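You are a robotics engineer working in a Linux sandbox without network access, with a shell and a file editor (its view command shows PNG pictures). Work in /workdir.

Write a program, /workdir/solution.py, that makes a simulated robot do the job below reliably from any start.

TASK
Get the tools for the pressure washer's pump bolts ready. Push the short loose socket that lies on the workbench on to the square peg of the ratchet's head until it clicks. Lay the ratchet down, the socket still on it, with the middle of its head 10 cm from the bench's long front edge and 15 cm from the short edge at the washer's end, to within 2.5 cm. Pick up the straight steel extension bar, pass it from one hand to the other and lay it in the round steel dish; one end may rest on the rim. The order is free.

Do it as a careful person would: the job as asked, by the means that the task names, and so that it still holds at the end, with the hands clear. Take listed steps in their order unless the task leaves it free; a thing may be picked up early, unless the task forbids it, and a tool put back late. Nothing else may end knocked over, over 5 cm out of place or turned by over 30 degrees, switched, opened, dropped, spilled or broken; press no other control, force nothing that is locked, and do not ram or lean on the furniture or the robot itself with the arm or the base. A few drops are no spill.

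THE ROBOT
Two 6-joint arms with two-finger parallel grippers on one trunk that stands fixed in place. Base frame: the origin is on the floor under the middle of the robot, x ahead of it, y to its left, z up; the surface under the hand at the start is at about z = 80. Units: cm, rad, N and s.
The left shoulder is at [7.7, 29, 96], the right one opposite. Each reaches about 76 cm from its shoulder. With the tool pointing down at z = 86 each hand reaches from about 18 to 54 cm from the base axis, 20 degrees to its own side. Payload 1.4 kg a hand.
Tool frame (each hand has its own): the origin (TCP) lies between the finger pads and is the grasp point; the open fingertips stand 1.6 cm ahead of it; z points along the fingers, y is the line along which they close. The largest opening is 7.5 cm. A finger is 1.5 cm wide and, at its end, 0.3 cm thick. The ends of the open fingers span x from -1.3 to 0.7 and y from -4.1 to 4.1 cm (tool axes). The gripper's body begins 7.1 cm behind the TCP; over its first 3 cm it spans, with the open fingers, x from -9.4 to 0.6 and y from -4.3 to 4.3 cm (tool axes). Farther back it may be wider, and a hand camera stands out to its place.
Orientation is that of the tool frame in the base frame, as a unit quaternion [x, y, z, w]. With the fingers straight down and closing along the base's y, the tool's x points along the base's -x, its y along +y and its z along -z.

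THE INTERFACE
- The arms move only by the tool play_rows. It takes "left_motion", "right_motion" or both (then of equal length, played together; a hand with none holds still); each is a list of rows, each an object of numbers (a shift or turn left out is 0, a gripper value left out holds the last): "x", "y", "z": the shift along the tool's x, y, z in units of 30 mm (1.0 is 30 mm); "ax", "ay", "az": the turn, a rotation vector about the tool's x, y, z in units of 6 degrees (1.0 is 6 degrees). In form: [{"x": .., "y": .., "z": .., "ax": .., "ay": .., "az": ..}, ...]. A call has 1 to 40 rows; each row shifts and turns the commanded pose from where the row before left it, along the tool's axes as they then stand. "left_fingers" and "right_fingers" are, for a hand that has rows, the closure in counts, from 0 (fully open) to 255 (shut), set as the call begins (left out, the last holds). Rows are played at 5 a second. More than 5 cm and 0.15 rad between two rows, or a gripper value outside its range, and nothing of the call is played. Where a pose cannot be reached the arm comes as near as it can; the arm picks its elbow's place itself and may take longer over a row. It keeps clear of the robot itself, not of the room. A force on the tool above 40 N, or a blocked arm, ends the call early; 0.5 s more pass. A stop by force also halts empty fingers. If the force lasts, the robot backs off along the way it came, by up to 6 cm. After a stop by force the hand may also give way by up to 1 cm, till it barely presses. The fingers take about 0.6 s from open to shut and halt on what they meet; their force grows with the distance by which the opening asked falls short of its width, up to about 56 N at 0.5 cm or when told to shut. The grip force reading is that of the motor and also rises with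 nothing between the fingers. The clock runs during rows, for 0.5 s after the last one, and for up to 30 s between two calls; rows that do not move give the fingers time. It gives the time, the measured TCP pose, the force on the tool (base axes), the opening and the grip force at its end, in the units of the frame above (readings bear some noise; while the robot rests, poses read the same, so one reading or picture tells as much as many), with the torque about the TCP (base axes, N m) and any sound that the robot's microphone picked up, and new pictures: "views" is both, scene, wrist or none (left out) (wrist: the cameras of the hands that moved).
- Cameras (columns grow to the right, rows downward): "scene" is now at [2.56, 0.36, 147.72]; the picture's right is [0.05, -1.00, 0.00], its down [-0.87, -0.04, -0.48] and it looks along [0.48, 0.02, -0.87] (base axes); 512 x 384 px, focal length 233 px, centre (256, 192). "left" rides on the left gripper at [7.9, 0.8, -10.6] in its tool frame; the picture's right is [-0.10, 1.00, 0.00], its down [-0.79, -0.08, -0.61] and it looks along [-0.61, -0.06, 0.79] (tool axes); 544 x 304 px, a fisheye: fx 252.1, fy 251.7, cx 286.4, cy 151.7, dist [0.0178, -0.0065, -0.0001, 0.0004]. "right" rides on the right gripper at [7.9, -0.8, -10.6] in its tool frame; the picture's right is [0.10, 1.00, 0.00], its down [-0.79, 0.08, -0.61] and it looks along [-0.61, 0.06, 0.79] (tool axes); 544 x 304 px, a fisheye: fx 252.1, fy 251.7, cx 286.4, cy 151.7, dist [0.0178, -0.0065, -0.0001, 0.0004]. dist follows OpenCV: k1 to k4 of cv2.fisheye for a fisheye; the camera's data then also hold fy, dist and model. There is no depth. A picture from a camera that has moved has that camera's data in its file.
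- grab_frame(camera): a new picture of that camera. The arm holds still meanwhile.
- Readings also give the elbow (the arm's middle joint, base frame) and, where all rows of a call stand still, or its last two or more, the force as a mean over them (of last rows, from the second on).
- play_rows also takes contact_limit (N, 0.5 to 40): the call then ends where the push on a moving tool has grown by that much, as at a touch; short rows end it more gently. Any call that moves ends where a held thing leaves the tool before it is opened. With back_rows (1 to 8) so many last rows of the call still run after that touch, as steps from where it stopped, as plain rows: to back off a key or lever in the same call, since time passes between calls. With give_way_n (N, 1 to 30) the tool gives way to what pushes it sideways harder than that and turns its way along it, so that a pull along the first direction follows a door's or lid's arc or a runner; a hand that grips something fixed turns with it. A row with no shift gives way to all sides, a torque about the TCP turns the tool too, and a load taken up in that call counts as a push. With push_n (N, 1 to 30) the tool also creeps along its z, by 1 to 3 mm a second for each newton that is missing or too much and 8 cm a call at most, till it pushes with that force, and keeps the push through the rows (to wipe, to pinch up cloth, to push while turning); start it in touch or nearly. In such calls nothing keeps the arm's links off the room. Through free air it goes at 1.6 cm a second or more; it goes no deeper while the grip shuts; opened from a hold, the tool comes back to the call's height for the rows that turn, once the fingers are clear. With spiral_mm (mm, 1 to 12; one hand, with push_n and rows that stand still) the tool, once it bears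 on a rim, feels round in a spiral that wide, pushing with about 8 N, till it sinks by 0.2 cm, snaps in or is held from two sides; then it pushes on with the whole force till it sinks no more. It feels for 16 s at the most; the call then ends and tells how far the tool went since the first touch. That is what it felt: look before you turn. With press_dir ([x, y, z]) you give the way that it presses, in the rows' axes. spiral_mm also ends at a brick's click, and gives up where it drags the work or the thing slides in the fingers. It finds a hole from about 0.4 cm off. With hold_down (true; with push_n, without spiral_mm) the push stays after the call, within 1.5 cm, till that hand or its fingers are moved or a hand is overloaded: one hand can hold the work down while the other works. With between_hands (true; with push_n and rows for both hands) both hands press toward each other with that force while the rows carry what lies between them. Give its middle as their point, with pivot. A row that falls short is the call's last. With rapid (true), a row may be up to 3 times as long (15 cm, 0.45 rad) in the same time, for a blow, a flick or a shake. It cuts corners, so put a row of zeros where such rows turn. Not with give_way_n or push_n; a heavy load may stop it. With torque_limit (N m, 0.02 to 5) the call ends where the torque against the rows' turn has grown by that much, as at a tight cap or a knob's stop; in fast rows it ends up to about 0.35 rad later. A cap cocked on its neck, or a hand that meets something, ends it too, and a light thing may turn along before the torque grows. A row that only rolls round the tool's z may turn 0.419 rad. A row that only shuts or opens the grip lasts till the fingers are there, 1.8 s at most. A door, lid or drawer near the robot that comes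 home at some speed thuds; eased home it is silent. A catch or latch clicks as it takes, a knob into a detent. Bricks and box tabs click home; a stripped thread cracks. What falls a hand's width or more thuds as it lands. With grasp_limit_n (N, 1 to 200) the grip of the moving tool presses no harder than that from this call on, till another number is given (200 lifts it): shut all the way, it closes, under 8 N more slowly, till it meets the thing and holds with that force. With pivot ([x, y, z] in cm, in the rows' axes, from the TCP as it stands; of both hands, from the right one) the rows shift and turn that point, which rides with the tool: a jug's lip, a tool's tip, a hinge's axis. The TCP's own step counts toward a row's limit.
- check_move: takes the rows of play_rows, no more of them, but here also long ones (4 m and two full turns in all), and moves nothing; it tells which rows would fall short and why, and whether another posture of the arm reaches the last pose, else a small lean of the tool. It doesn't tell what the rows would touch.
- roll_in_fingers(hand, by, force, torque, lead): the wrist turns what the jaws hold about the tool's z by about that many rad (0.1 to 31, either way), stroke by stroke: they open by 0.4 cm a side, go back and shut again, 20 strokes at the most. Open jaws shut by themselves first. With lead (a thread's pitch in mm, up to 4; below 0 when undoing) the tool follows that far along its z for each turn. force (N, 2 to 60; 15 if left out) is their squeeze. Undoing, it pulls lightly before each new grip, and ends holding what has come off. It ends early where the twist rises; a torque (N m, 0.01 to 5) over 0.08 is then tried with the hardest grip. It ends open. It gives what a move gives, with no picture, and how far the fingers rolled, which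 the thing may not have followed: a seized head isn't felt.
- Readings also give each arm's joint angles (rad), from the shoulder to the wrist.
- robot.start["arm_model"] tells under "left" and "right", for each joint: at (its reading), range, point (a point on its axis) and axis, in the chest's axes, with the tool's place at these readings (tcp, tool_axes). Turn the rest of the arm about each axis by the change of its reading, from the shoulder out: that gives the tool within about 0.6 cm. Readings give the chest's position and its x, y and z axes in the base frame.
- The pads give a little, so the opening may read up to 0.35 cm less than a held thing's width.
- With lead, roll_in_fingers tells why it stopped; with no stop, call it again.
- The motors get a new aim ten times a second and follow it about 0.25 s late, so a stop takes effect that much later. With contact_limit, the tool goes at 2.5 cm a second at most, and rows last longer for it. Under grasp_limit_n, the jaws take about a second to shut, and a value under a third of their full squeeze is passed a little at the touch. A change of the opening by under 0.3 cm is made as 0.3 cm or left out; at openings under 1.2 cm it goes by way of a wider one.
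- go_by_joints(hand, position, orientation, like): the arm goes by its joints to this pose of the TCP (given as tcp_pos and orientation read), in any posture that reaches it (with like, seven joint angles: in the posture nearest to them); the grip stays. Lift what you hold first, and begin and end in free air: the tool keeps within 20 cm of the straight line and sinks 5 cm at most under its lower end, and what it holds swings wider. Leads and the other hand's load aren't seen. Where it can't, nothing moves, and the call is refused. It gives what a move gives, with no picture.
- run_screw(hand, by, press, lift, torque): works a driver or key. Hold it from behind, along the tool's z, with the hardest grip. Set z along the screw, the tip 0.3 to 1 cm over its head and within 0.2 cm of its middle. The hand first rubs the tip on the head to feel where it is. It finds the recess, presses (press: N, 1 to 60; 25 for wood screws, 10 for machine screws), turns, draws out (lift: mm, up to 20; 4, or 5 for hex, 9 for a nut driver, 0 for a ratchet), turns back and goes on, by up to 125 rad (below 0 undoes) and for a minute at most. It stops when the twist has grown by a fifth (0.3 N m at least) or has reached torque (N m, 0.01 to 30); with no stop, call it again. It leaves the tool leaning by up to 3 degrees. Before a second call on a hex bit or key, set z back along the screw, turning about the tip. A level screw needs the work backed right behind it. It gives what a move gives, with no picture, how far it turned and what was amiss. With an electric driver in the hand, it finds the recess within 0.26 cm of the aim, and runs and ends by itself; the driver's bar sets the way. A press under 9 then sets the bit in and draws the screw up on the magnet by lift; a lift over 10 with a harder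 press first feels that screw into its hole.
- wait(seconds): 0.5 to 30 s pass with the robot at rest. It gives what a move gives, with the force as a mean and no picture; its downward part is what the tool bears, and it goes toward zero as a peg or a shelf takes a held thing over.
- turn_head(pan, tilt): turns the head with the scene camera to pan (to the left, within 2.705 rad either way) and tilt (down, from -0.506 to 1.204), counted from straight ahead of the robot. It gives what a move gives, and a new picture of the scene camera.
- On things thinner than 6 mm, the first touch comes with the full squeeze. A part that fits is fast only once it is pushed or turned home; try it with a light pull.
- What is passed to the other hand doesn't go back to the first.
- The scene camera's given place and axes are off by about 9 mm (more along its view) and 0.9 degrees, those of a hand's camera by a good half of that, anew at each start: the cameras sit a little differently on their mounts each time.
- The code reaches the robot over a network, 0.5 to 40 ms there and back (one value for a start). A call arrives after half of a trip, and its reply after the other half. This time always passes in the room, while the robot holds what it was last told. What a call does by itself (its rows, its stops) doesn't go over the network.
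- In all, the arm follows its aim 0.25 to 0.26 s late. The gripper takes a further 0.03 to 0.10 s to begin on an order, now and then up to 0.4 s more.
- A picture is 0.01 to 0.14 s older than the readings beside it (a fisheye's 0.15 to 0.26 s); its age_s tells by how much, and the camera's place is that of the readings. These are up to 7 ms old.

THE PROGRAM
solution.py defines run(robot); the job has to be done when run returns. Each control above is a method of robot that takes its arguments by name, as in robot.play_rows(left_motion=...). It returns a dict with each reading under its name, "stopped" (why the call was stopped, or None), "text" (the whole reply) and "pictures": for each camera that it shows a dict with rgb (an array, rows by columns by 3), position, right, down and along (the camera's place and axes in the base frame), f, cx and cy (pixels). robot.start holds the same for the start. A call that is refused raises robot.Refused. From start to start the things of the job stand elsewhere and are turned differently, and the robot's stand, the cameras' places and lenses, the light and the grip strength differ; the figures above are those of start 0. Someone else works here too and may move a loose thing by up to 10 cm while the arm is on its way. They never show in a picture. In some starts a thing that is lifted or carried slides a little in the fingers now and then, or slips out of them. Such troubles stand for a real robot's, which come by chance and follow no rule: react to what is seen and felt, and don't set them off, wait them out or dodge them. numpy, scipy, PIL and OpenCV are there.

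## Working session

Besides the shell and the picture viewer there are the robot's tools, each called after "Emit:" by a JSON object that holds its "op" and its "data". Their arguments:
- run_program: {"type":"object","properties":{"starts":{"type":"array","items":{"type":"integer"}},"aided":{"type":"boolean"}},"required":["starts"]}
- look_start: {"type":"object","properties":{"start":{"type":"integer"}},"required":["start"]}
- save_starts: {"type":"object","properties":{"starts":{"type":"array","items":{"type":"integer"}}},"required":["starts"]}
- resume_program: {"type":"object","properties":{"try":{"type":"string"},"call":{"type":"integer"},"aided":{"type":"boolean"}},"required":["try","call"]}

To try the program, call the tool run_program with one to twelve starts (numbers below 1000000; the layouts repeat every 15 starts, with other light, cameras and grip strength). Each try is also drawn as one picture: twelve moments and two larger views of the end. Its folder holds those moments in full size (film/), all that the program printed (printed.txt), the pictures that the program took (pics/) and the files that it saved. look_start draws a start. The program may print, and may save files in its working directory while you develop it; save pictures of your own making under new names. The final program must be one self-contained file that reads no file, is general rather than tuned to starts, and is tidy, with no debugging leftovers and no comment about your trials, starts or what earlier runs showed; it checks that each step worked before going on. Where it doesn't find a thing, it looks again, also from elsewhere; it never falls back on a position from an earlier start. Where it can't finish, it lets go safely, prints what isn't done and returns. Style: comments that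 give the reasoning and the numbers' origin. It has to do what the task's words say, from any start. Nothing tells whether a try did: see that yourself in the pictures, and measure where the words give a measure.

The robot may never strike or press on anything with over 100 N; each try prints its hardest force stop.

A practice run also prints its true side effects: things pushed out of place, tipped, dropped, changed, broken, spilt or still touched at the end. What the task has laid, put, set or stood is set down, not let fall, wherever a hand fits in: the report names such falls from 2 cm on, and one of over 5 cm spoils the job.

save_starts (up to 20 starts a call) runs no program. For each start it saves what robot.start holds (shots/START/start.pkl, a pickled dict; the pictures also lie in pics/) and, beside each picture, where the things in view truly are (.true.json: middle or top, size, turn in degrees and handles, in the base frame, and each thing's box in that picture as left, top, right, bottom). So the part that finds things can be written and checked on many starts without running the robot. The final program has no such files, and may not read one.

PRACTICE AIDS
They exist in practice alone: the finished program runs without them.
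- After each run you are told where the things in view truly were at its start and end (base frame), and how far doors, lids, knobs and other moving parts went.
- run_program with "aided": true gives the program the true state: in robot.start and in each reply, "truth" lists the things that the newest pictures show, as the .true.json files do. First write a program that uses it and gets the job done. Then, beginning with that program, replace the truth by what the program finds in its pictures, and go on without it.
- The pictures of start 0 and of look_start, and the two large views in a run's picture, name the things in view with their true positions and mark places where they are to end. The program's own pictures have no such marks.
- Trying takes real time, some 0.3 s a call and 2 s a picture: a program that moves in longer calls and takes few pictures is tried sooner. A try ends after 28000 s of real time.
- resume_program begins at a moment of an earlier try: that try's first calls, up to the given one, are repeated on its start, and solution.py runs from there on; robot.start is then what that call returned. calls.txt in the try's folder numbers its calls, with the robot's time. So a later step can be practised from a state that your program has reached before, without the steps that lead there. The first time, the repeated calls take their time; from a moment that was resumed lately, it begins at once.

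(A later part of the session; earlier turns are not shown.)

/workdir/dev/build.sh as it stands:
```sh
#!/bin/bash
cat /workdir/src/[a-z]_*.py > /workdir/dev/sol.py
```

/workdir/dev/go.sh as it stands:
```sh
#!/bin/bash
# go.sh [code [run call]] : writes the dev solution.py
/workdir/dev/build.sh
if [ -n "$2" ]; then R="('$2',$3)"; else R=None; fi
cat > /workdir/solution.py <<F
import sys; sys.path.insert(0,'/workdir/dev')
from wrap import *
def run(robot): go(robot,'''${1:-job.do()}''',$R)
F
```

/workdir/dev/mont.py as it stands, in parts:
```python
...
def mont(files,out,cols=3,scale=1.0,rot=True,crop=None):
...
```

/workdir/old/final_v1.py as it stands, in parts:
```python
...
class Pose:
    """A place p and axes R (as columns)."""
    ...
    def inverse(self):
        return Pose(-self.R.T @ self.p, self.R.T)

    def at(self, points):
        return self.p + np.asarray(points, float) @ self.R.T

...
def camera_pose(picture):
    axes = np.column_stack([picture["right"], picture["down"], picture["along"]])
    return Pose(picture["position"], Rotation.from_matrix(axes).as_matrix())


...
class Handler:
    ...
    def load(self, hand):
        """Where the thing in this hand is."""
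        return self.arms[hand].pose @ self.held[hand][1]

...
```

Emit:
{"op": "run_program", "data": {"starts": [627330,266101,744197,367443,796699,693740,842241,742342,655973,536049,43510,841106]}}

```text
start 627330: the program ran to its end; ended at 296 s after 131 calls; force stops 0; side effects: none; picture: runs/046_start627330/film.png
truly, at the start (base frame, cm): ratchet middle [46.1, 7.4, 81.6], turned -90.0 degrees; extension bar middle [31.8, -18.8, 80.7], turned -91.0 degrees; steel parts dish middle [49.0, -17.0, 82.1], turned -90.0 degrees; socket middle [35.0, 0.0, 81.3], turned -90.0 degrees; right washer wheel middle [68.5, -16.4, 95.3], turned to 0.0 degrees (shut 0.0, open 360.0)
truly, at the end (base frame, cm): ratchet middle [33.7, 18.1, 81.6], turned -60.0 degrees; workbench top [68.2, -47.4, 80.0], turned -90.0 degrees; extension bar middle [47.4, -17.1, 83.7], turned 119.0 degrees; steel parts dish middle [49.0, -17.0, 82.1], turned -90.0 degrees; socket middle [37.2, 10.8, 83.3], turned -60.0 degrees; spanner middle [57.5, -47.0, 80.4], turned -86.0 degrees
truly, parts that move: right washer wheel turns from 0 (shut) to 360 (open) degrees: 0 at the start, 0 to 0 on the way, 0 at the end; old pump inlet nut turns from 0 (shut) to 360 (open) degrees: -0 at the start, -0 to -0 on the way, -0 at the end; right engine lug slides from 0 (shut) to 0 (open) mm: 0 at the start, 0 to 0 on the way, 0 at the end
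The job is done.

start 266101: the program ran to its end; ended at 304 s after 125 calls; force stops 0; side effects: none; picture: runs/046_start266101/film.png
truly, at the start (base frame, cm): ratchet middle [47.8, 12.6, 81.6], turned -90.0 degrees; workbench top [73.2, -42.3, 80.0], turned -90.0 degrees; extension bar middle [36.9, -13.8, 80.7], turned -91.0 degrees; steel parts dish middle [54.0, -12.0, 82.1], turned -90.0 degrees; socket middle [40.0, 5.0, 81.3], turned -90.0 degrees; pump bolt middle [69.5, 18.8, 80.6], turned -138.0 degrees
truly, at the end (base frame, cm): ratchet middle [38.6, 23.7, 81.6], turned -61.0 degrees; workbench top [73.2, -42.3, 80.0], turned -90.0 degrees; extension bar middle [52.1, -12.3, 83.7], turned 123.0 degrees; steel parts dish middle [54.0, -12.0, 82.1], turned -90.0 degrees; socket middle [42.0, 16.3, 83.3], turned -60.0 degrees; spanner middle [62.5, -42.0, 80.4], turned -86.0 degrees
truly, parts that move: right washer wheel turns from 0 (shut) to 360 (open) degrees: 0 at the start, 0 to 0 on the way, 0 at the end; old pump inlet nut turns from 0 (shut) to 360 (open) degrees: -0 at the start, -0 to -0 on the way, -0 at the end; right engine lug slides from 0 (shut) to 0 (open) mm: 0 at the start, 0 to 0 on the way, 0 at the end
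The job is done.

start 744197: the program ran to its end; ended at 308 s after 131 calls; force stops 0; side effects: none; picture: runs/046_start744197/film.png
truly, at the start (base frame, cm): ratchet middle [48.3, 4.9, 81.6], turned -90.0 degrees; workbench top [73.2, -47.4, 80.0], turned -90.0 degrees; extension bar middle [36.8, -18.8, 80.7], turned -91.0 degrees; steel parts dish middle [54.0, -17.0, 82.1], turned -90.0 degrees; socket middle [40.0, 0.0, 81.3], turned -90.0 degrees; right washer wheel middle [73.5, -16.4, 95.3], turned to 0.0 degrees (shut 0.0, open 360.0)
truly, at the end (base frame, cm): ratchet middle [39.0, 18.4, 81.6], turned -62.0 degrees; workbench top [73.2, -47.4, 80.0], turned -90.0 degrees; extension bar middle [52.7, -16.9, 83.7], turned 119.0 degrees; steel parts dish middle [54.0, -17.0, 82.1], turned -90.0 degrees; socket middle [42.2, 10.9, 83.3], turned -62.0 degrees; spanner middle [62.5, -47.0, 80.4], turned -86.0 degrees
truly, parts that move: right washer wheel turns from 0 (shut) to 360 (open) degrees: 0 at the start, 0 to 0 on the way, 0 at the end; old pump inlet nut turns from 0 (shut) to 360 (open) degrees: -0 at the start, -0 to -0 on the way, -0 at the end; right engine lug slides from 0 (shut) to 0 (open) mm: 0 at the start, 0 to 0 on the way, 0 at the end
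The job is done.

start 367443: the program ran to its end; ended at 307 s after 123 calls; force stops 0; side effects: none; picture: runs/046_start367443/film.png
truly, at the start (base frame, cm): ratchet middle [52.5, -0.6, 81.6], turned -90.0 degrees; workbench top [78.2, -52.4, 80.0], turned -90.0 degrees; extension bar middle [41.8, -23.8, 80.7], turned -91.0 degrees; steel parts dish middle [59.0, -22.0, 82.1], turned -90.0 degrees; socket middle [45.0, -5.0, 81.3], turned -90.0 degrees
truly, at the end (base frame, cm): ratchet middle [43.0, 13.6, 81.6], turned -62.0 degrees; workbench top [78.2, -52.4, 80.0], turned -90.0 degrees; extension bar middle [57.2, -21.8, 83.7], turned -176.0 degrees; steel parts dish middle [59.0, -22.0, 82.1], turned -90.0 degrees; socket middle [46.3, 6.2, 83.3], turned -63.0 degrees
truly, parts that move: right washer wheel turns from 0 (shut) to 360 (open) degrees: 0 at the start, 0 to 0 on the way, 0 at the end; old pump inlet nut turns from 0 (shut) to 360 (open) degrees: -0 at the start, -0 to -0 on the way, -0 at the end; right engine lug slides from 0 (shut) to 0 (open) mm: 0 at the start, 0 to 0 on the way, 0 at the end; oil filler neck slides from 0 (shut) to 0 (open) mm: -0 at the start, -0 to -0 on the way, -0 at the end
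The job is done.

start 796699: the program ran to its end; ended at 303 s after 123 calls; force stops 0; side effects: none; picture: runs/046_start796699/film.png
truly, at the start (base frame, cm): ratchet middle [52.2, 7.4, 81.6], turned -90.0 degrees; workbench top [73.2, -47.3, 80.0], turned -90.0 degrees; extension bar middle [36.9, -18.8, 80.7], turned -91.0 degrees; steel parts dish middle [54.0, -17.0, 82.1], turned -90.0 degrees; socket middle [40.0, 0.0, 81.3], turned -90.0 degrees; pump bolt middle [69.5, 13.8, 80.6], turned -138.0 degrees
truly, at the end (base frame, cm): ratchet middle [38.6, 18.6, 81.6], turned -61.0 degrees; workbench top [73.2, -47.3, 80.0], turned -90.0 degrees; extension bar middle [51.9, -17.3, 83.7], turned 118.0 degrees; steel parts dish middle [54.0, -17.0, 82.1], turned -90.0 degrees; socket middle [41.9, 11.2, 83.3], turned -62.0 degrees; spanner middle [62.5, -47.0, 80.4], turned -86.0 degrees
truly, parts that move: right washer wheel turns from 0 (shut) to 360 (open) degrees: 0 at the start, 0 to 0 on the way, 0 at the end; old pump inlet nut turns from 0 (shut) to 360 (open) degrees: -0 at the start, -0 to -0 on the way, -0 at the end; right engine lug slides from 0 (shut) to 0 (open) mm: 0 at the start, 0 to 0 on the way, 0 at the end
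The job is done.

start 693740: the program ran to its end; ended at 296 s after 128 calls; force stops 0; side effects: none; picture: runs/046_start693740/film.png
truly, at the start (base frame, cm): ratchet middle [46.3, 4.4, 81.6], turned -90.0 degrees; workbench top [73.2, -52.4, 80.0], turned -90.0 degrees; extension bar middle [36.8, -23.8, 80.7], turned -91.0 degrees; steel parts dish middle [54.0, -22.0, 82.1], turned -90.0 degrees; socket middle [40.0, -5.0, 81.3], turned -90.0 degrees
truly, at the end (base frame, cm): ratchet middle [37.7, 13.1, 81.6], turned -60.0 degrees; workbench top [73.2, -52.4, 80.0], turned -90.0 degrees; extension bar middle [52.6, -21.8, 83.7], turned 115.0 degrees; steel parts dish middle [54.0, -22.0, 82.1], turned -90.0 degrees; socket middle [41.1, 5.7, 83.3], turned -61.0 degrees
truly, parts that move: right washer wheel turns from 0 (shut) to 360 (open) degrees: 0 at the start, 0 to 0 on the way, 0 at the end; old pump inlet nut turns from 0 (shut) to 360 (open) degrees: -0 at the start, -0 to -0 on the way, -0 at the end; right engine lug slides from 0 (shut) to 0 (open) mm: 0 at the start, 0 to 0 on the way, 0 at the end
The job is done.

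start 842241: the program ran to its end; ended at 294 s after 115 calls; force stops 0; side effects: none; picture: runs/046_start842241/film.png
truly, at the start (base frame, cm): ratchet middle [44.9, 9.5, 81.6], turned -90.0 degrees; workbench top [68.2, -42.4, 80.0], turned -90.0 degrees; extension bar middle [31.8, -13.8, 80.7], turned -91.0 degrees; steel parts dish middle [49.0, -12.0, 82.1], turned -90.0 degrees; socket middle [35.0, 5.0, 81.3], turned -90.0 degrees; pump bolt middle [64.5, 18.8, 80.6], turned -138.0 degrees; right washer wheel middle [68.5, -11.4, 95.3], turned to 0.0 degrees (shut 0.0, open 360.0)
truly, at the end (base frame, cm): ratchet middle [33.8, 23.3, 81.6], turned -61.0 degrees; workbench top [68.2, -42.4, 80.0], turned -90.0 degrees; extension bar middle [47.3, -11.8, 83.7], turned -170.0 degrees; steel parts dish middle [49.0, -12.0, 82.1], turned -90.0 degrees; socket middle [37.2, 15.9, 83.3], turned -60.0 degrees; spanner middle [57.5, -42.0, 80.4], turned -86.0 degrees
truly, parts that move: right washer wheel turns from 0 (shut) to 360 (open) degrees: 0 at the start, 0 to 0 on the way, 0 at the end; old pump inlet nut turns from 0 (shut) to 360 (open) degrees: -0 at the start, -0 to -0 on the way, -0 at the end; right engine lug slides from 0 (shut) to 0 (open) mm: 0 at the start, 0 to 0 on the way, 0 at the end
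The job is done.

start 742342: the program ran to its end; ended at 625 s after 261 calls; force stops 0; side effects: none; picture: runs/046_start742342/film.png
truly, at the start (base frame, cm): ratchet middle [55.9, 6.1, 81.6], turned -90.0 degrees; workbench top [78.3, -47.3, 80.0], turned -90.0 degrees; extension bar middle [41.9, -18.8, 80.7], turned -91.0 degrees; steel parts dish middle [59.0, -17.0, 82.1], turned -90.0 degrees; socket middle [45.0, 0.0, 81.3], turned -90.0 degrees
truly, at the end (base frame, cm): ratchet middle [42.6, 18.5, 81.6], turned -60.0 degrees; workbench top [78.3, -47.3, 80.0], turned -90.0 degrees; extension bar middle [56.9, -16.9, 83.6], turned -174.0 degrees; steel parts dish middle [59.0, -17.0, 82.1], turned -90.0 degrees; socket middle [46.0, 11.2, 83.3], turned -61.0 degrees
truly, parts that move: right washer wheel turns from 0 (shut) to 360 (open) degrees: 0 at the start, 0 to 0 on the way, 0 at the end; old pump inlet nut turns from 0 (shut) to 360 (open) degrees: -0 at the start, -0 to -0 on the way, -0 at the end; right engine lug slides from 0 (shut) to 0 (open) mm: 0 at the start, 0 to 0 on the way, 0 at the end; oil filler neck slides from 0 (shut) to 0 (open) mm: -0 at the start, -0 to -0 on the way, -0 at the end
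Setback: the socket does not go on to the peg.
The job is done.

start 655973: the program ran to its end; ended at 302 s after 120 calls; force stops 0; side effects: none; picture: runs/046_start655973/film.png
truly, at the start (base frame, cm): ratchet middle [45.1, 4.1, 81.6], turned -90.0 degrees; workbench top [73.2, -47.4, 80.0], turned -90.0 degrees; extension bar middle [36.8, -18.8, 80.7], turned -91.0 degrees; steel parts dish middle [54.0, -17.0, 82.1], turned -90.0 degrees; socket middle [40.0, 0.0, 81.3], turned -90.0 degrees; pump bolt middle [69.5, 13.8, 80.6], turned -138.0 degrees; right washer wheel middle [73.5, -16.4, 95.3], turned to 0.0 degrees (shut 0.0, open 360.0)
truly, at the end (base frame, cm): ratchet middle [38.5, 18.4, 81.6], turned -61.0 degrees; workbench top [73.2, -47.4, 80.0], turned -90.0 degrees; extension bar middle [52.8, -17.0, 83.7], turned 117.0 degrees; steel parts dish middle [54.0, -17.0, 82.1], turned -90.0 degrees; socket middle [41.9, 11.1, 83.3], turned -60.0 degrees; spanner middle [62.5, -47.0, 80.4], turned -86.0 degrees
truly, parts that move: right washer wheel turns from 0 (shut) to 360 (open) degrees: 0 at the start, 0 to 0 on the way, 0 at the end; right engine lug slides from 0 (shut) to 0 (open) mm: 0 at the start, 0 to 0 on the way, 0 at the end; old pump inlet nut turns from 0 (shut) to 360 (open) degrees: -0 at the start, -0 to -0 on the way, -0 at the end
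The job is done.

start 536049: the program ran to its end; ended at 302 s after 125 calls; force stops 0; side effects: none; picture: runs/046_start536049/film.png
truly, at the start (base frame, cm): ratchet middle [53.0, 2.3, 81.6], turned -90.0 degrees; workbench top [73.2, -52.4, 80.0], turned -90.0 degrees; extension bar middle [36.8, -23.8, 80.7], turned -91.0 degrees; steel parts dish middle [54.0, -22.0, 82.1], turned -90.0 degrees; socket middle [40.0, -5.0, 81.3], turned -90.0 degrees; right washer wheel middle [73.5, -21.4, 95.3], turned to 0.0 degrees (shut 0.0, open 360.0)
truly, at the end (base frame, cm): ratchet middle [38.5, 13.4, 81.6], turned -63.0 degrees; workbench top [73.2, -52.4, 80.0], turned -90.0 degrees; extension bar middle [52.0, -21.8, 83.6], turned -175.0 degrees; steel parts dish middle [54.0, -22.0, 82.1], turned -90.0 degrees; socket middle [41.7, 5.9, 83.3], turned -62.0 degrees; spanner middle [62.5, -52.0, 80.4], turned -86.0 degrees
truly, parts that move: right washer wheel turns from 0 (shut) to 360 (open) degrees: 0 at the start, 0 to 0 on the way, 0 at the end; old pump inlet nut turns from 0 (shut) to 360 (open) degrees: -0 at the start, -0 to -0 on the way, -0 at the end; right engine lug slides from 0 (shut) to 0 (open) mm: 0 at the start, 0 to 0 on the way, 0 at the end
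The job is done.

start 43510: the program ran to its end; ended at 302 s after 120 calls; force stops 0; side effects: none; picture: runs/046_start43510/film.png
truly, at the start (base frame, cm): ratchet middle [45.2, 14.8, 81.6], turned -90.0 degrees; workbench top [73.2, -42.4, 80.0], turned -90.0 degrees; extension bar middle [36.8, -13.8, 80.7], turned -91.0 degrees; steel parts dish middle [54.0, -12.0, 82.1], turned -90.0 degrees; socket middle [40.0, 5.0, 81.3], turned -90.0 degrees
truly, at the end (base frame, cm): ratchet middle [38.5, 23.4, 81.6], turned -60.0 degrees; workbench top [73.2, -42.4, 80.0], turned -90.0 degrees; extension bar middle [52.4, -12.3, 83.7], turned 118.0 degrees; steel parts dish middle [54.0, -12.0, 82.1], turned -90.0 degrees; socket middle [41.9, 16.1, 83.3], turned -61.0 degrees
truly, parts that move: right washer wheel turns from 0 (shut) to 360 (open) degrees: 0 at the start, 0 to 0 on the way, 0 at the end; old pump inlet nut turns from 0 (shut) to 360 (open) degrees: -0 at the start, -0 to -0 on the way, -0 at the end
The job is done.

start 841106: the program ran to its end; ended at 304 s after 125 calls; force stops 0; side effects: none; picture: runs/046_start841106/film.png
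truly, at the start (base frame, cm): ratchet middle [43.5, 3.9, 81.6], turned -90.0 degrees; workbench top [73.2, -47.4, 80.0], turned -90.0 degrees; extension bar middle [36.8, -18.8, 80.7], turned -91.0 degrees; steel parts dish middle [54.0, -17.0, 82.1], turned -90.0 degrees; socket middle [40.0, 0.0, 81.3], turned -90.0 degrees; right washer wheel middle [73.5, -16.4, 95.3], turned to 0.0 degrees (shut 0.0, open 360.0)
truly, at the end (base frame, cm): ratchet middle [38.6, 18.4, 81.6], turned -61.0 degrees; workbench top [73.2, -47.4, 80.0], turned -90.0 degrees; extension bar middle [52.4, -17.1, 83.7], turned 119.0 degrees; steel parts dish middle [54.0, -17.0, 82.1], turned -90.0 degrees; socket middle [41.9, 11.1, 83.3], turned -60.0 degrees; spanner middle [62.5, -47.0, 80.4], turned -86.0 degrees
truly, parts that move: right washer wheel turns from 0 (shut) to 360 (open) degrees: 0 at the start, 0 to 0 on the way, 0 at the end; old pump inlet nut turns from 0 (shut) to 360 (open) degrees: -0 at the start, -0 to -0 on the way, -0 at the end
The job is done.
```

```bash
cd /workdir && python - <<'E'
import numpy as np
rows=[(627330,(35,0),(33.7,18.1),-60,(37.2,10.8)),(266101,(40,5),(38.6,23.7),-61,(42.0,16.3)),(744197,(40,0),(39.0,18.4),-62,(42.2,10.9)),(367443,(45,-5),(43.0,13.6),-62,(46.3,6.2)),(796699,(40,0),(38.6,18.6),-61,(41.9,11.2)),(693740,(40,-5),(37.7,13.1),-60,(41.1,5.7)),(842241,(35,5),(33.8,23.3),-61,(37.2,15.9)),(742342,(45,0),(42.6,18.5),-60,(46,11.2)),(655973,(40,0),(38.5,18.4),-61,(41.9,11.1)),(536049,(40,-5),(38.5,13.4),-63,(41.7,5.9)),(43510,(40,5),(38.5,23.4),-60,(41.9,16.1)),(841106,(40,0),(38.6,18.4),-61,(41.9,11.1))]
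for n,S,c,a,s in rows:
    g=np.array(S)+(2,12); h=np.array(c)+7.4*np.array([np.cos(np.radians(a)),np.sin(np.radians(a))])
    print(n,'head off',np.round(np.linalg.norm(h-g),2),'peg off',np.round(np.linalg.norm(np.array(s)-g),2))
E
ls runs/046_start742342; cat runs/046_start742342/printed.txt; sed -n 30,140p runs/046_start742342/calls.txt | cut -c1-200
```

```text
627330 head off 0.51 peg off 1.22
266101 head off 0.3 peg off 0.7
744197 head off 0.49 peg off 1.12
367443 head off 0.53 peg off 1.06
796699 head off 0.23 peg off 0.81
693740 head off 0.67 peg off 1.58
842241 head off 0.42 peg off 1.12
742342 head off 0.71 peg off 1.28
655973 head off 0.11 peg off 0.91
536049 head off 0.24 peg off 1.14
43510 head off 0.2 peg off 0.91
841106 head off 0.2 peg off 0.91
calls.txt
film
film.png
pics
printed.txt
solution.py
Setback: the socket does not go on to the peg.
The job is done.
30 95.3 s play_rows
31 98.9 s play_rows
32 103.8 s play_rows
33 107.9 s check_move
34 112.0 s play_rows
35 114.1 s play_rows
36 115.7 s play_rows
37 116.8 s play_rows
38 117.5 s play_rows
39 119.5 s play_rows
40 121.1 s play_rows
41 122.3 s play_rows
42 123.4 s play_rows
43 124.1 s play_rows
44 128.1 s play_rows
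45 129.2 s play_rows
46 129.9 s play_rows
47 130.7 s play_rows
48 132.6 s play_rows
49 134.1 s play_rows
50 135.6 s play_rows
51 136.4 s play_rows
52 139.3 s play_rows
53 142.8 s play_rows
54 147.5 s play_rows
55 148.2 s play_rows
56 149.3 s play_rows
57 151.9 s play_rows
58 153.9 s play_rows
59 155.9 s play_rows
60 157.8 s play_rows
61 159.8 s play_rows
62 161.8 s play_rows
63 163.3 s play_rows
64 166.8 s play_rows
65 171.4 s play_rows
66 174.3 s play_rows
67 175.7 s play_rows
68 176.8 s play_rows
69 179.6 s play_rows
70 183.0 s play_rows
71 187.5 s play_rows
72 188.2 s play_rows
73 188.9 s play_rows
74 190.0 s play_rows
75 192.8 s play_rows
76 194.8 s play_rows
77 196.8 s play_rows
78 198.8 s play_rows
79 200.7 s play_rows
80 202.7 s play_rows
81 204.2 s play_rows
82 207.8 s play_rows
83 212.3 s play_rows
84 215.2 s play_rows
85 216.4 s play_rows
86 217.5 s play_rows
87 220.1 s play_rows
88 223.4 s play_rows
89 229.1 s play_rows
90 229.8 s play_rows
91 230.5 s play_rows
92 231.6 s play_rows
93 234.2 s play_rows
94 236.2 s play_rows
95 238.1 s play_rows
96 240.1 s play_rows
97 241.7 s play_rows
98 245.2 s play_rows
99 249.7 s play_rows
100 252.7 s play_rows
101 253.8 s play_rows
102 254.9 s play_rows
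103 257.9 s play_rows
104 261.4 s play_rows
105 266.5 s play_rows
106 267.2 s play_rows
107 267.9 s play_rows
108 269.1 s play_rows
109 271.9 s play_rows
110 273.9 s play_rows
111 275.8 s play_rows
112 277.8 s play_rows
113 279.8 s play_rows
114 281.7 s play_rows
115 283.3 s play_rows
116 286.9 s play_rows
117 291.4 s play_rows
118 294.7 s play_rows
119 294.7 s check_move
120 296.2 s play_rows
121 297.3 s play_rows
122 298.0 s play_rows
123 301.0 s play_rows
124 302.5 s play_rows
125 303.2 s play_rows
126 305.0 s play_rows
127 306.3 s play_rows
128 308.1 s play_rows
129 310.2 s play_rows
130 311.4 s play_rows
131 315.4 s play_rows
132 315.4 s check_move
133 317.3 s play_rows
134 318.0 s play_rows
135 320.1 s play_rows
136 320.9 s play_rows
137 322.6 s play_rows
138 324.0 s play_rows
139 325.7 s play_rows
140 328.1 s play_rows
```

View /workdir/runs/046_start742342/film.png

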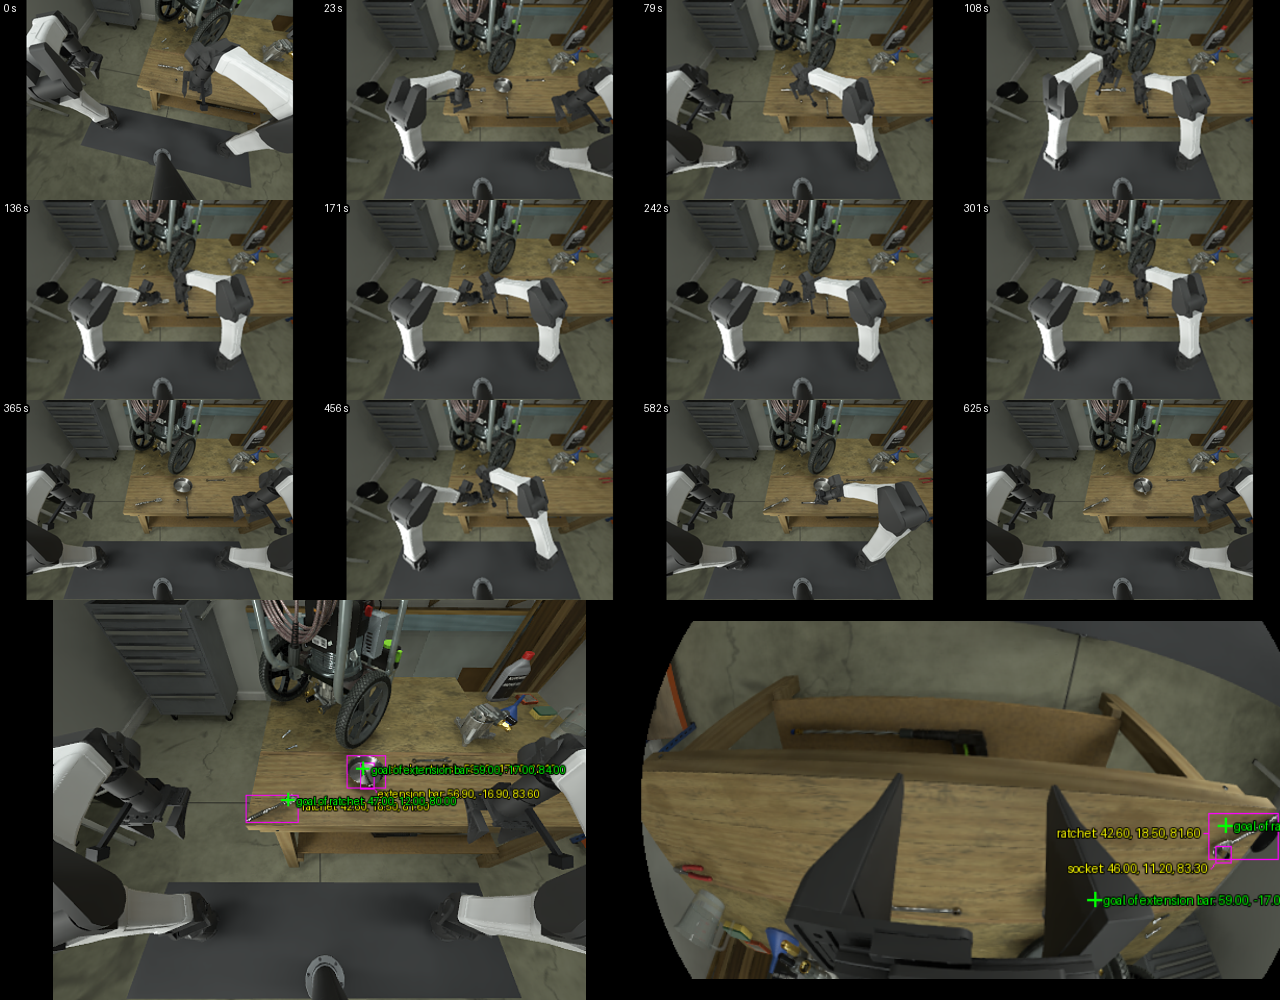

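```bash
cd /workdir && dev/go.sh "job.get_bearings(0); job.look_round(0); job.fit_socket_on(0)" && cat solution.py && grep -n "note(" src/f_job.py | cut -c1-220
```

```text
import sys; sys.path.insert(0,'/workdir/dev')
from wrap import *
def run(robot): go(robot,'''job.get_bearings(0); job.look_round(0); job.fit_socket_on(0)''',None)
40:        note("socket in hand", self.held["right"][1].p, (view.tool.inverse() @ seen).p, score)
90:        note("head", head.p, roll, [(f.p, round(s, 2), round(np.degrees(np.arcsin(f.R[2, 1])), 1)) for f, s in fits],
114:        note("landed", rise, frame.p, "lag", lag @ frame.R)
129:            note("slide", command, "foot", foot, "to", spots[0], "F", arm.force, truth("socket")[:1])
161:        note("push", force, twist, HEAD.PEG_TOP - head.local(self.load("right").p)[2], arm.force, truth("socket", "ratchet"))
210:        note("laid", way, truth("socket", "ratchet"))
234:        note("bar grip: slant", angle_between(self.arms[hand].pose.R[:, 2], -UP), heading(facing(self.arms[hand].pose)), self.held[hand][1].inverse().p)
257:        note("bar slide", hand, free, slide)
266:        note("bar tip", hand, tip, score, truth("ext"))
289:                    note("offer", depth, width, height)
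309:            note("both", self.arms["right"].gap, left.gap, self.load("left").local(self.arms["right"].pose.p), truth("ext"))
341:        note("dish goal", goal.p, arm.ease(goal), (goal @ self.held["right"][1]).R[:, 0], "entry", entry.p, self.room("right", goal, gap, DISH))
344:        note(truth("ext", "steel"))
350:        note("in dish", score, truth("ext", "steel"))
375:        note("still there", shape.name, score, np.linalg.norm(pose.p - self.places[shape].p))
```

Emit:
{"op": "run_program", "data": {"starts": [742342], "aided": true}}

```text
start 742342: the program ran to its end; ended at 185 s after 61 calls; force stops 0; side effects: ratchet is still touched; socket is still touched; picture: runs/047_start742342/film.png
truly, at the start (base frame, cm): ratchet middle [55.9, 6.1, 81.6], turned -90.0 degrees; workbench top [78.3, -47.3, 80.0], turned -90.0 degrees; extension bar middle [41.9, -18.8, 80.7], turned -91.0 degrees; steel parts dish middle [59.0, -17.0, 82.1], turned -90.0 degrees; socket middle [45.0, 0.0, 81.3], turned -90.0 degrees
truly, at the end (base frame, cm): ratchet middle [44.4, 4.4, 81.6], turned -76.0 degrees; workbench top [78.3, -47.3, 80.0], turned -90.0 degrees; extension bar middle [41.9, -18.8, 80.7], turned -91.0 degrees; steel parts dish middle [59.0, -17.0, 82.1], turned -90.0 degrees; socket middle [45.9, -3.5, 83.4], turned -77.0 degrees; pump bolt middle [74.5, 13.8, 80.6], turned -138.0 degrees; right washer wheel middle [78.5, -16.3, 95.3], turned to 0.0 degrees (shut 0.0, open 360.0)
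truly, parts that move: right washer wheel turns from 0 (shut) to 360 (open) degrees: 0 at the start, 0 to 0 on the way, 0 at the end; old pump inlet nut turns from 0 (shut) to 360 (open) degrees: -0 at the start, -0 to -0 on the way, -0 at the end; right engine lug slides from 0 (shut) to 0 (open) mm: 0 at the start, 0 to 0 on the way, 0 at the end
```

```bash
cd /workdir && cat runs/047_start742342/dev.txt | cut -c1-230 | tail -32; ls runs/046_start742342/pics | grep png | head -100 | tr '\n' ' '; cat dev/mont.py
```

```text
   [#17 grab_frame] taken
#17 still there dish 0.47 0.1
#17 still there ratchet 0.45 0.09
#17 still there extension bar 0.5 0.2
#17 still there socket 0.53 0.15
#17 >>> fit_socket_on t 47.3
#18 locate socket [45.14  0.28 80.  ] 0.0 0.86 [('sock', [45.0, 0.0, 81.3], -90.0, 0)]
   [#19 check_move] every row is in reach
#20 last look socket rise 3.0 shift [0.02 0.09 0.  ] 0.87 [('sock', [45.0, 0.0, 81.3], -90.0, 0)]
#24 grasped 1.86 [0.05 0.07 0.  ] [('sock', [45.0, 0.2, 81.4], -90.0, 1)]
#25 socket in hand [ 0.39 -0.    2.35] [ 0.35 -0.    2.36] 0.71
#25 carry right rise 1.5
#27 >>> take_ratchet t 102.9
#28 locate ratchet [56.04  5.54 80.  ] -89.25 0.67 [('ratc', [55.9, 6.1, 81.6], -90.0, 23)]
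   [#29 check_move] every row is in reach
#30 last look ratchet rise 3.0 shift [0.01 0.   0.  ] 0.71 [('ratc', [55.9, 6.1, 81.6], -90.0, 23)]
#35 grasped 1.15 [0.09 0.03 0.03] [('ratc', [55.9, 6.1, 81.6], -91.0, 20)]
#35 carry left rise 1.5
#45 set down left [ 1.11 -0.65 -0.02] [ 0.5 -0.5  5.5]
#45 >>> find_head t 142.8
#49 head [45.63 -3.8  82.51] 14.66 [(array([45.57, -3.43, 82.15]), np.float32(1.43), np.float64(14.7)), (array([45.59, -3.44, 82.15]), np.float32(1.43), np.float64(15.4))] -75.89 [('ratc', [43.7, 4.1, 81.6], -78.0, 13)]
#53 socket in hand [ 0.35 -0.    2.36] [ 0.33 -0.    2.36] 0.87
#54 landed -0.06 [45.69 -3.29 82.19] lag [-0.11 -0.31 -0.44]
#54 slide [-0.11 -0.27 -0.16] foot [-0.    0.23  1.08] to (0, 0.04) F [1.7 1.4 6.8] [('sock', [45.0, -3.9, 84.5], -78.0, 16)]
#55 slide [-0.11 -0.62  0.04] foot [0.01 0.19 1.13] to (0, 0.04) F [1.3 1.8 1.9] [('sock', [44.9, -4.0, 84.5], -79.0, 16)]
#56 slide [-0.12 -0.82 -0.08] foot [0.01 0.17 1.14] to (0, 0.04) F [-1.8 -0.9  2.8] [('sock', [44.9, -4.0, 84.5], -79.0, 17)]
#57 slide [-0.16 -1.17 -0.07] foot [-0.02  0.07  0.84] to (0, 0.04) F [-3.7 -2.5  2.6] [('sock', [44.8, -4.0, 84.3], -78.0, 18)]
#59 push 10 0 0.63 [-6.9 -4.5 10.4] [('ratc', [43.9, 4.1, 81.6], -77.0, 13), ('sock', [45.0, -3.9, 84.0], -78.0, 18)]
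   [#60 play_rows] heard: snap
#60 push 20 0 1.57 [-11.4  -5.2  17.3] [('ratc', [44.3, 4.4, 81.6], -76.0, 14), ('sock', [45.9, -3.5, 83.4], -77.0, 16)]
#61 push 1 0 1.34 [1.6 1.6 5.1] [('ratc', [44.4, 4.4, 81.6], -76.0, 14), ('sock', [45.9, -3.5, 83.4], -77.0, 17)]
calls 61 real time 371 cpu 63
000_left.png 000_right.png 000_scene.png 002_scene.png 003_left.png 004_left.png 006_left.png 007_left.png 009_left.png 010_left.png 013_right.png 015_right.png 016_right.png 018_right.png 019_right.png 021_right.png 024_scene.png 025_right.png 028_right.png 038_right.png 043_left.png 046_left.png 068_right.png 069_right.png 073_right.png 074_right.png 076_right.png 077_right.png 078_right.png 079_right.png 080_right.png 089_right.png 090_right.png 095_right.png 096_right.png 098_right.png 099_right.png 100_right.png 101_right.png 102_right.png 111_right.png 112_right.png 117_right.png 118_right.png 119_right.png 120_right.png 121_right.png 130_right.png 131_right.png 135_right.png 137_right.png 138_right.png 139_right.png 140_right.png 141_right.png 142_right.png 174_scene.png 175_left.png 176_left.png 177_left.png 179_right.png 181_right.png 182_right.png 184_scene.png 185_right.png 188_right.png 193_right.png 197_left.png 200_left.png 217_right.png 218_right.png 222_right.png 223_right.png 224_right.png 225_right.png 227_right.png 228_right.png 229_right.png 230_right.png 231_right.png 254_left.png 256_scene.png 257_left.png 259_left.png 273_scene.png 274_right.png 284_scene.png 285_right.png 286_right.png 296_right.png 299_scene.png 300_left.png import sys
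from PIL import Image, ImageDraw
def mont(files,out,cols=3,scale=1.0,rot=True,crop=None):
    ims=[]
    for f in files:
        im=Image.open(f).convert('RGB')
        if rot and 'scene' not in f and ('left' in f or 'right' in f): im=im.rotate(180)
        if crop: im=im.crop(crop)
        im=im.resize((int(im.width*scale),int(im.height*scale)),Image.LANCZOS)
        ImageDraw.Draw(im).text((3,3),f.split('/')[-1],fill=(255,255,0))
        ims.append(im)
    w=max(i.width for i in ims);h=max(i.height for i in ims)
    W=Image.new('RGB',(w*cols,h*((len(ims)+cols-1)//cols)))
    for i,im in enumerate(ims): W.paste(im,(w*(i%cols),h*(i//cols)))
    W.save(out)
if __name__=='__main__':
    mont(sys.argv[4:],sys.argv[1],int(sys.argv[2]),float(sys.argv[3]))
```

```bash
cd /workdir && python - <<'E'
import sys; sys.path.insert(0,'dev')
from mont import mont
d='runs/046_start742342/pics/'
n=[68,69,73,74,76,77,78,79,80,89,90,95,96,98,99,100,101,102,117,118]
mont([d+'%03d_right.png'%k for k in n],'pics/m1.png',cols=5,scale=1.7,crop=(190,70,350,210))
E
```

```text
(no output)
```

View /workdir/pics/m1.png

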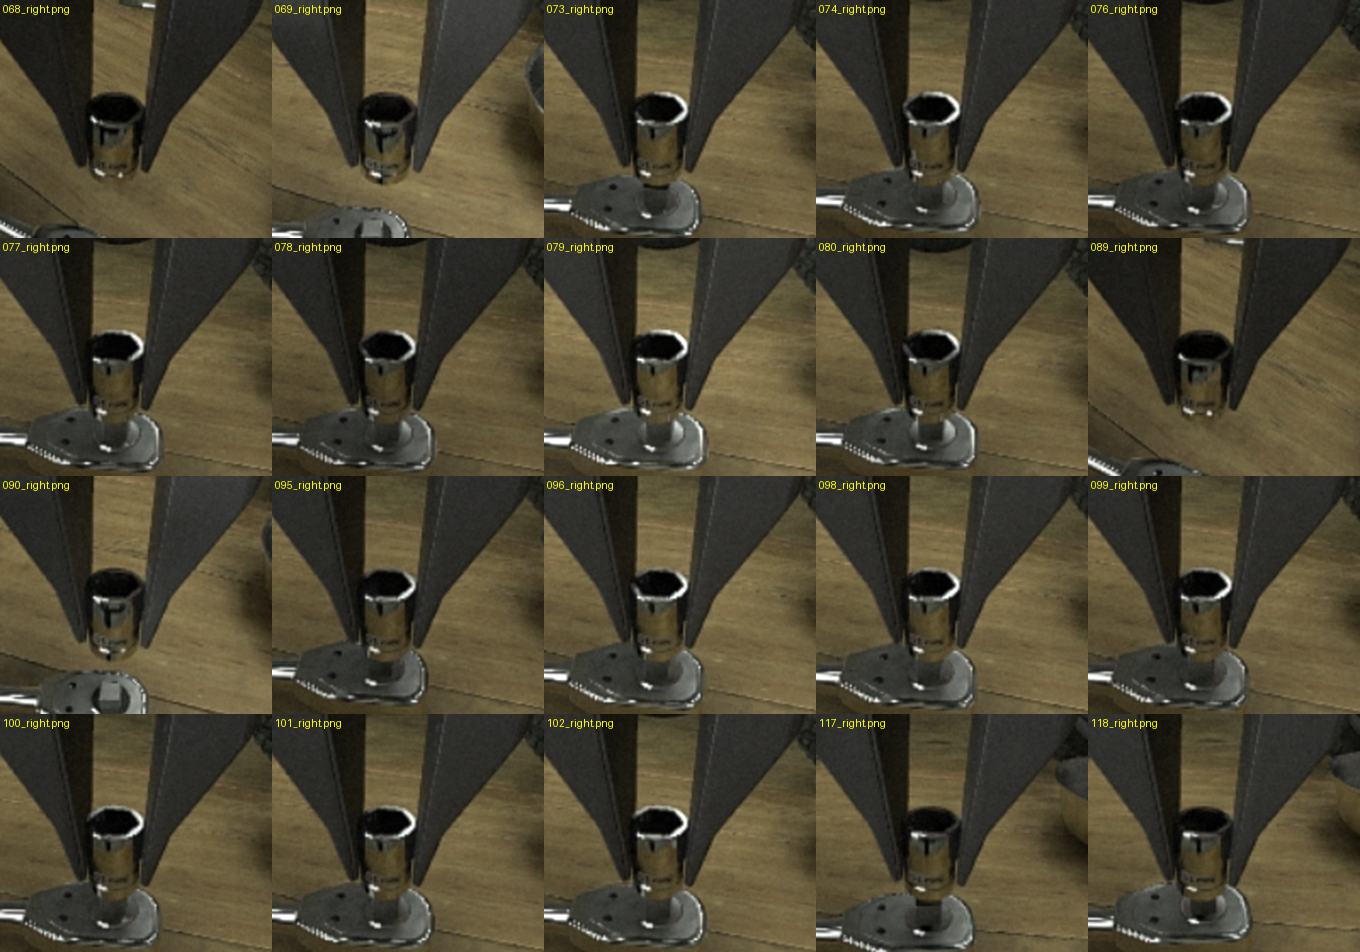

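```bash
cd /workdir && cat > solution.py <<'E'
def run(robot):
    s=robot.start
    print(s['text'][:900])
    r=robot.grab_frame(camera='right')
    for t in r['truth']:
        if t['name'] in('socket','ratchet'): print(t)
E
```

```text
(no output)
```

Emit:
{"op": "resume_program", "data": {"try": "046_start742342", "call": 62, "aided": true}}

```text
start 742342: the program ran to its end; ended at 162 s after 1 calls; force stops 0; side effects: ratchet is still touched; socket is still touched; picture: runs/048_start742342/film.png
truly, at the start (base frame, cm): ratchet middle [55.9, 6.1, 81.6], turned -90.0 degrees; workbench top [78.3, -47.3, 80.0], turned -90.0 degrees; extension bar middle [41.9, -18.8, 80.7], turned -91.0 degrees; steel parts dish middle [59.0, -17.0, 82.1], turned -90.0 degrees; socket middle [45.0, 0.0, 81.3], turned -90.0 degrees
truly, at the end (base frame, cm): ratchet middle [43.6, 4.0, 81.6], turned -78.0 degrees; workbench top [78.3, -47.3, 80.0], turned -90.0 degrees; extension bar middle [41.9, -18.8, 80.7], turned -91.0 degrees; steel parts dish middle [59.0, -17.0, 82.1], turned -90.0 degrees; socket middle [44.7, -4.0, 84.6], turned -78.0 degrees; right washer wheel middle [78.5, -16.3, 95.3], turned to 0.0 degrees (shut 0.0, open 360.0)
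truly, parts that move: right washer wheel turns from 0 (shut) to 360 (open) degrees: 0 at the start, 0 to 0 on the way, 0 at the end; right engine lug slides from 0 (shut) to 0 (open) mm: 0 at the start, 0 to 0 on the way, 0 at the end; old pump inlet nut turns from 0 (shut) to 360 (open) degrees: -0 at the start, -0 to -0 on the way, -0 at the end
clock: 161.8
left_tcp_pos: [43.37, 3.83, 82.62]
left_orientation: [0.614, 0.7, -0.14, 0.338]
left_contact_force: [-0.9, 1.5, 4.2]
left_mean force: [-0.38, 0.76, 4.09]
left_moment: [0.16, 0.08, 0.0]
left_finger_gap: 1.15
left_grip_force: 55.0
left_joint angles: [0.538, 0.464, 0.0, 2.04, -0.026, 1.19, -0.77]
left_elbow: [17.91, 22.91, 119.59]
right_tcp_pos: [44.46, -4.44, 84.85]
right_orientation: [-0.074, 0.971, 0.051, 0.223]
right_contact_force: [0.9, 1.2, 2.8]
right_mean force: [0.95, 0.93, 2.61]
right_moment: [-0.03, 0.02, -0.04]
right_finger_gap: 1.86
right_grip_force: 54.6
right_joint angles: [0.595, 0.569, 0.0, 1.644, 0.483, 1.702, 0.414]
right_elbow: [19.39, -20.9, 118.2]
right joints allow a turn about the tool's z of: [1.571, -0.873]
chest position: [-0.0, 0.01, 95.98]
chest axes: [[1.0, 0.0, 0.0001], [0.0, 1.0, 0.0], [-0.0001, 0.0, 1.0]]
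head pan, tilt: [0.0, 1.0]
{'name': 'ratchet', 'centre': [43.6, 4.0, 81.6], 'size': [19.8, 3.3, 2.9], 'yaw': -78.0, 'tilt': 12, 'foot_top_z': [79.6, 83.6]}
{'name': 'socket', 'centre': [44.7, -4.0, 84.6], 'size': [2.0, 2.0, 2.7], 'yaw': -78.0, 'tilt': 17, 'foot_top_z': [83.0, 86.2]}
```

```bash
cd /workdir && python - <<'E'
import json,numpy as np,sys
np.set_printoptions(precision=2,suppress=True)
sys.path.insert(0,'old')
import final_v1 as S
def tool(d,k):
    j=json.load(open(f'{d}/pics/{k:03d}_right.json')); return S.camera_pose(j)
j=json.load(open('runs/046_start742342/pics/000_right.json')); print(j.keys())
seat=S.Pose([7.9,-0.8,-10.6],S.Rotation.from_matrix(np.array([[0.10,1,0],[-0.79,0.08,-0.61],[-0.61,0.06,0.79]]).T).as_matrix())
for k in [73,74,76,77,78,79,80,95,96,98,99,100,101,102,117,118,119,120,121,135,137,138,139,140,141,142,222,223,224,225,227,228,229,230,231]:
    t=tool('runs/046_start742342',k)@seat.inverse()
    print(k,t.at([0.34,0,2.36]),t.R[:,2])
E
```

```text
dict_keys(['position', 'right', 'down', 'along', 'f', 'cx', 'cy', 'fy', 'dist', 'model', 'age_s'])
73 [44.72 -4.21 83.25] [ 0.39  0.12 -0.91]
74 [45.14 -4.01 82.64] [ 0.39  0.13 -0.91]
76 [45.19 -4.07 82.66] [ 0.4   0.12 -0.91]
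77 [45.25 -4.12 82.64] [ 0.41  0.13 -0.9 ]
78 [45.2  -4.13 82.64] [ 0.41  0.13 -0.9 ]
79 [45.19 -4.14 82.63] [ 0.42  0.13 -0.9 ]
80 [45.14 -4.18 82.62] [ 0.43  0.13 -0.89]
95 [45.04 -4.25 82.91] [ 0.36  0.11 -0.93]
96 [45.44 -4.04 82.63] [ 0.37  0.11 -0.92]
98 [45.45 -4.   82.66] [ 0.37  0.11 -0.92]
99 [45.47 -4.03 82.64] [ 0.38  0.11 -0.92]
100 [45.48 -4.03 82.63] [ 0.38  0.11 -0.92]
101 [45.48 -4.01 82.64] [ 0.39  0.12 -0.91]
102 [45.45 -4.05 82.64] [ 0.4   0.12 -0.91]
117 [45.24 -4.15 83.27] [ 0.39  0.09 -0.92]
118 [45.38 -4.07 82.61] [ 0.39  0.09 -0.92]
119 [45.38 -4.02 82.59] [ 0.41  0.09 -0.91]
120 [45.35 -4.03 82.59] [ 0.42  0.09 -0.9 ]
121 [45.33 -4.03 82.54] [ 0.42  0.09 -0.9 ]
135 [45.07 -4.33 82.96] [ 0.33  0.14 -0.93]
137 [45.59 -4.1  82.63] [ 0.34  0.15 -0.93]
138 [45.6  -4.07 82.68] [ 0.35  0.15 -0.93]
139 [45.61 -4.12 82.65] [ 0.35  0.15 -0.92]
140 [45.64 -4.16 82.64] [ 0.36  0.16 -0.92]
141 [45.6  -4.15 82.63] [ 0.36  0.16 -0.92]
142 [45.62 -4.17 82.64] [ 0.37  0.17 -0.91]
222 [44.11 -4.52 83.33] [ 0.15  0.06 -0.99]
223 [44.86 -3.98 83.26] [ 0.16  0.07 -0.98]
224 [44.8  -3.91 83.28] [ 0.17  0.06 -0.98]
225 [44.68 -3.83 83.24] [ 0.17  0.07 -0.98]
227 [44.61 -3.93 83.22] [ 0.17  0.07 -0.98]
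228 [44.54 -3.98 83.21] [ 0.17  0.07 -0.98]
229 [44.54 -4.05 83.21] [ 0.18  0.08 -0.98]
230 [44.47 -4.12 83.18] [ 0.18  0.08 -0.98]
231 [44.53 -4.36 82.92] [ 0.18  0.08 -0.98]
```

```bash
cd /workdir && cat > dev/probe.py <<'E'
import numpy as np
from scipy.spatial.transform import Rotation as Ro
np.set_printoptions(precision=2,suppress=True)
FOOT=np.array([0.34,0,2.36])
def state(r):
    R=Ro.from_quat(r['right_orientation']).as_matrix(); return np.array(r['right_tcp_pos'])+R@FOOT,R
def show(robot,tag,r):
    p,R=state(r); g=robot.grab_frame(camera='right')
    print(tag,p,R[:,2],r['right_contact_force'],r.get('heard',''),[(t['centre'],t['yaw'],t['tilt']) for t in g['truth'] if t['name'] in('socket','ratchet')])
def rows(R,axis,shift,tw):
    out=[];prev=0
    s=R.T@shift/3
    for k,a in enumerate(tw):
        v=axis*(a-prev)/6; prev=a
        d=dict(ax=v[0],ay=v[1],az=v[2])
        if k==0: d.update(x=s[0],y=s[1],z=s[2])
        out.append({k:float(x) for k,x in d.items()})
    return out
def probe(robot,mode):
    r=robot.start; show(robot,'start',r); p,R=state(r)
    yaw=np.radians(-78); hx=np.array([np.cos(yaw),np.sin(yaw),0]); hy=np.array([-np.sin(yaw),np.cos(yaw),0])
    up=np.cos(np.radians(17))*np.array([0,0,1.])-np.sin(np.radians(17))*hy; hy2=np.cross(up,hx)
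    axis=R.T@up
    if mode=='twistpush':
        for k in range(2):
            r=robot.play_rows(right_motion=rows(R,axis,np.zeros(3),[2.5,5,2.5,0,-2.5,-5,-2.5,0]*2),pivot=FOOT.tolist(),push_n=10,press_dir=(-axis).tolist()); show(robot,'tp',r)
    else:
        for d in mode:
            p,R=state(r)
            r=robot.play_rows(right_motion=rows(R,axis,d[0]*hx+d[1]*hy2,[6,-6,6,-6,0,0,0]),pivot=FOOT.tolist()); show(robot,str(d),r)
E
cat > solution.py <<'E'
import sys; sys.path.insert(0,'/workdir/dev')
from probe import *
def run(robot): probe(robot,[(0,-0.35)]*5)
E
```

```text
(no output)
```

Emit:
{"op": "resume_program", "data": {"try": "046_start742342", "call": 62, "aided": true}}

```text
start 742342: the program ran to its end; ended at 172 s after 11 calls; force stops 0; side effects: ratchet is still touched; socket is still touched; socket does not stay where it was left; picture: runs/049_start742342/film.png
truly, at the start (base frame, cm): ratchet middle [55.9, 6.1, 81.6], turned -90.0 degrees; workbench top [78.3, -47.3, 80.0], turned -90.0 degrees; extension bar middle [41.9, -18.8, 80.7], turned -91.0 degrees; steel parts dish middle [59.0, -17.0, 82.1], turned -90.0 degrees; socket middle [45.0, 0.0, 81.3], turned -90.0 degrees
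truly, at the end (base frame, cm): ratchet middle [43.7, 4.0, 81.6], turned -78.0 degrees; workbench top [78.3, -47.3, 80.0], turned -90.0 degrees; extension bar middle [41.9, -18.8, 80.7], turned -91.0 degrees; steel parts dish middle [59.0, -17.0, 82.1], turned -90.0 degrees; socket middle [43.6, -4.4, 84.2], turned -78.0 degrees; right washer wheel middle [78.5, -16.3, 95.3], turned to 0.0 degrees (shut 0.0, open 360.0)
truly, parts that move: right washer wheel turns from 0 (shut) to 360 (open) degrees: 0 at the start, 0 to 0 on the way, 0 at the end
start [45.16 -4.17 82.59] [ 0.43  0.13 -0.9 ] [0.9, 1.2, 2.8]  [([43.6, 4.0, 81.6], -78.0, 12), ([44.7, -4.0, 84.6], -78.0, 17)]
(0, -0.35) [44.92 -4.28 82.45] [ 0.43  0.13 -0.89] [1.4, 2.2, 2.8]  [([43.7, 4.0, 81.6], -78.0, 12), ([44.5, -4.1, 84.4], -78.0, 17)]
(0, -0.35) [44.83 -4.32 82.4 ] [ 0.43  0.14 -0.89] [2.9, 2.6, 2.7]  [([43.7, 4.0, 81.6], -78.0, 12), ([44.4, -4.1, 84.4], -78.0, 18)]
(0, -0.35) [44.55 -4.39 82.32] [ 0.44  0.14 -0.89] [-0.3, -0.1, 3.0]  [([43.7, 4.0, 81.6], -78.0, 12), ([44.2, -4.2, 84.3], -78.0, 18)]
(0, -0.35) [44.35 -4.43 82.28] [ 0.44  0.14 -0.89] [0.7, 0.4, 2.5]  [([43.7, 4.0, 81.6], -78.0, 12), ([44.0, -4.3, 84.3], -78.0, 18)]
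(0, -0.35) [44.   -4.52 82.2 ] [ 0.44  0.14 -0.89] [0.9, 0.6, 2.0]  [([43.7, 4.0, 81.6], -78.0, 12), ([43.6, -4.4, 84.2], -78.0, 18)]
```

```bash
cd /workdir && cat > solution.py <<'E'
import sys; sys.path.insert(0,'/workdir/dev')
from probe import *
def run(robot): probe(robot,'twistpush')
E
```

```text
(no output)
```

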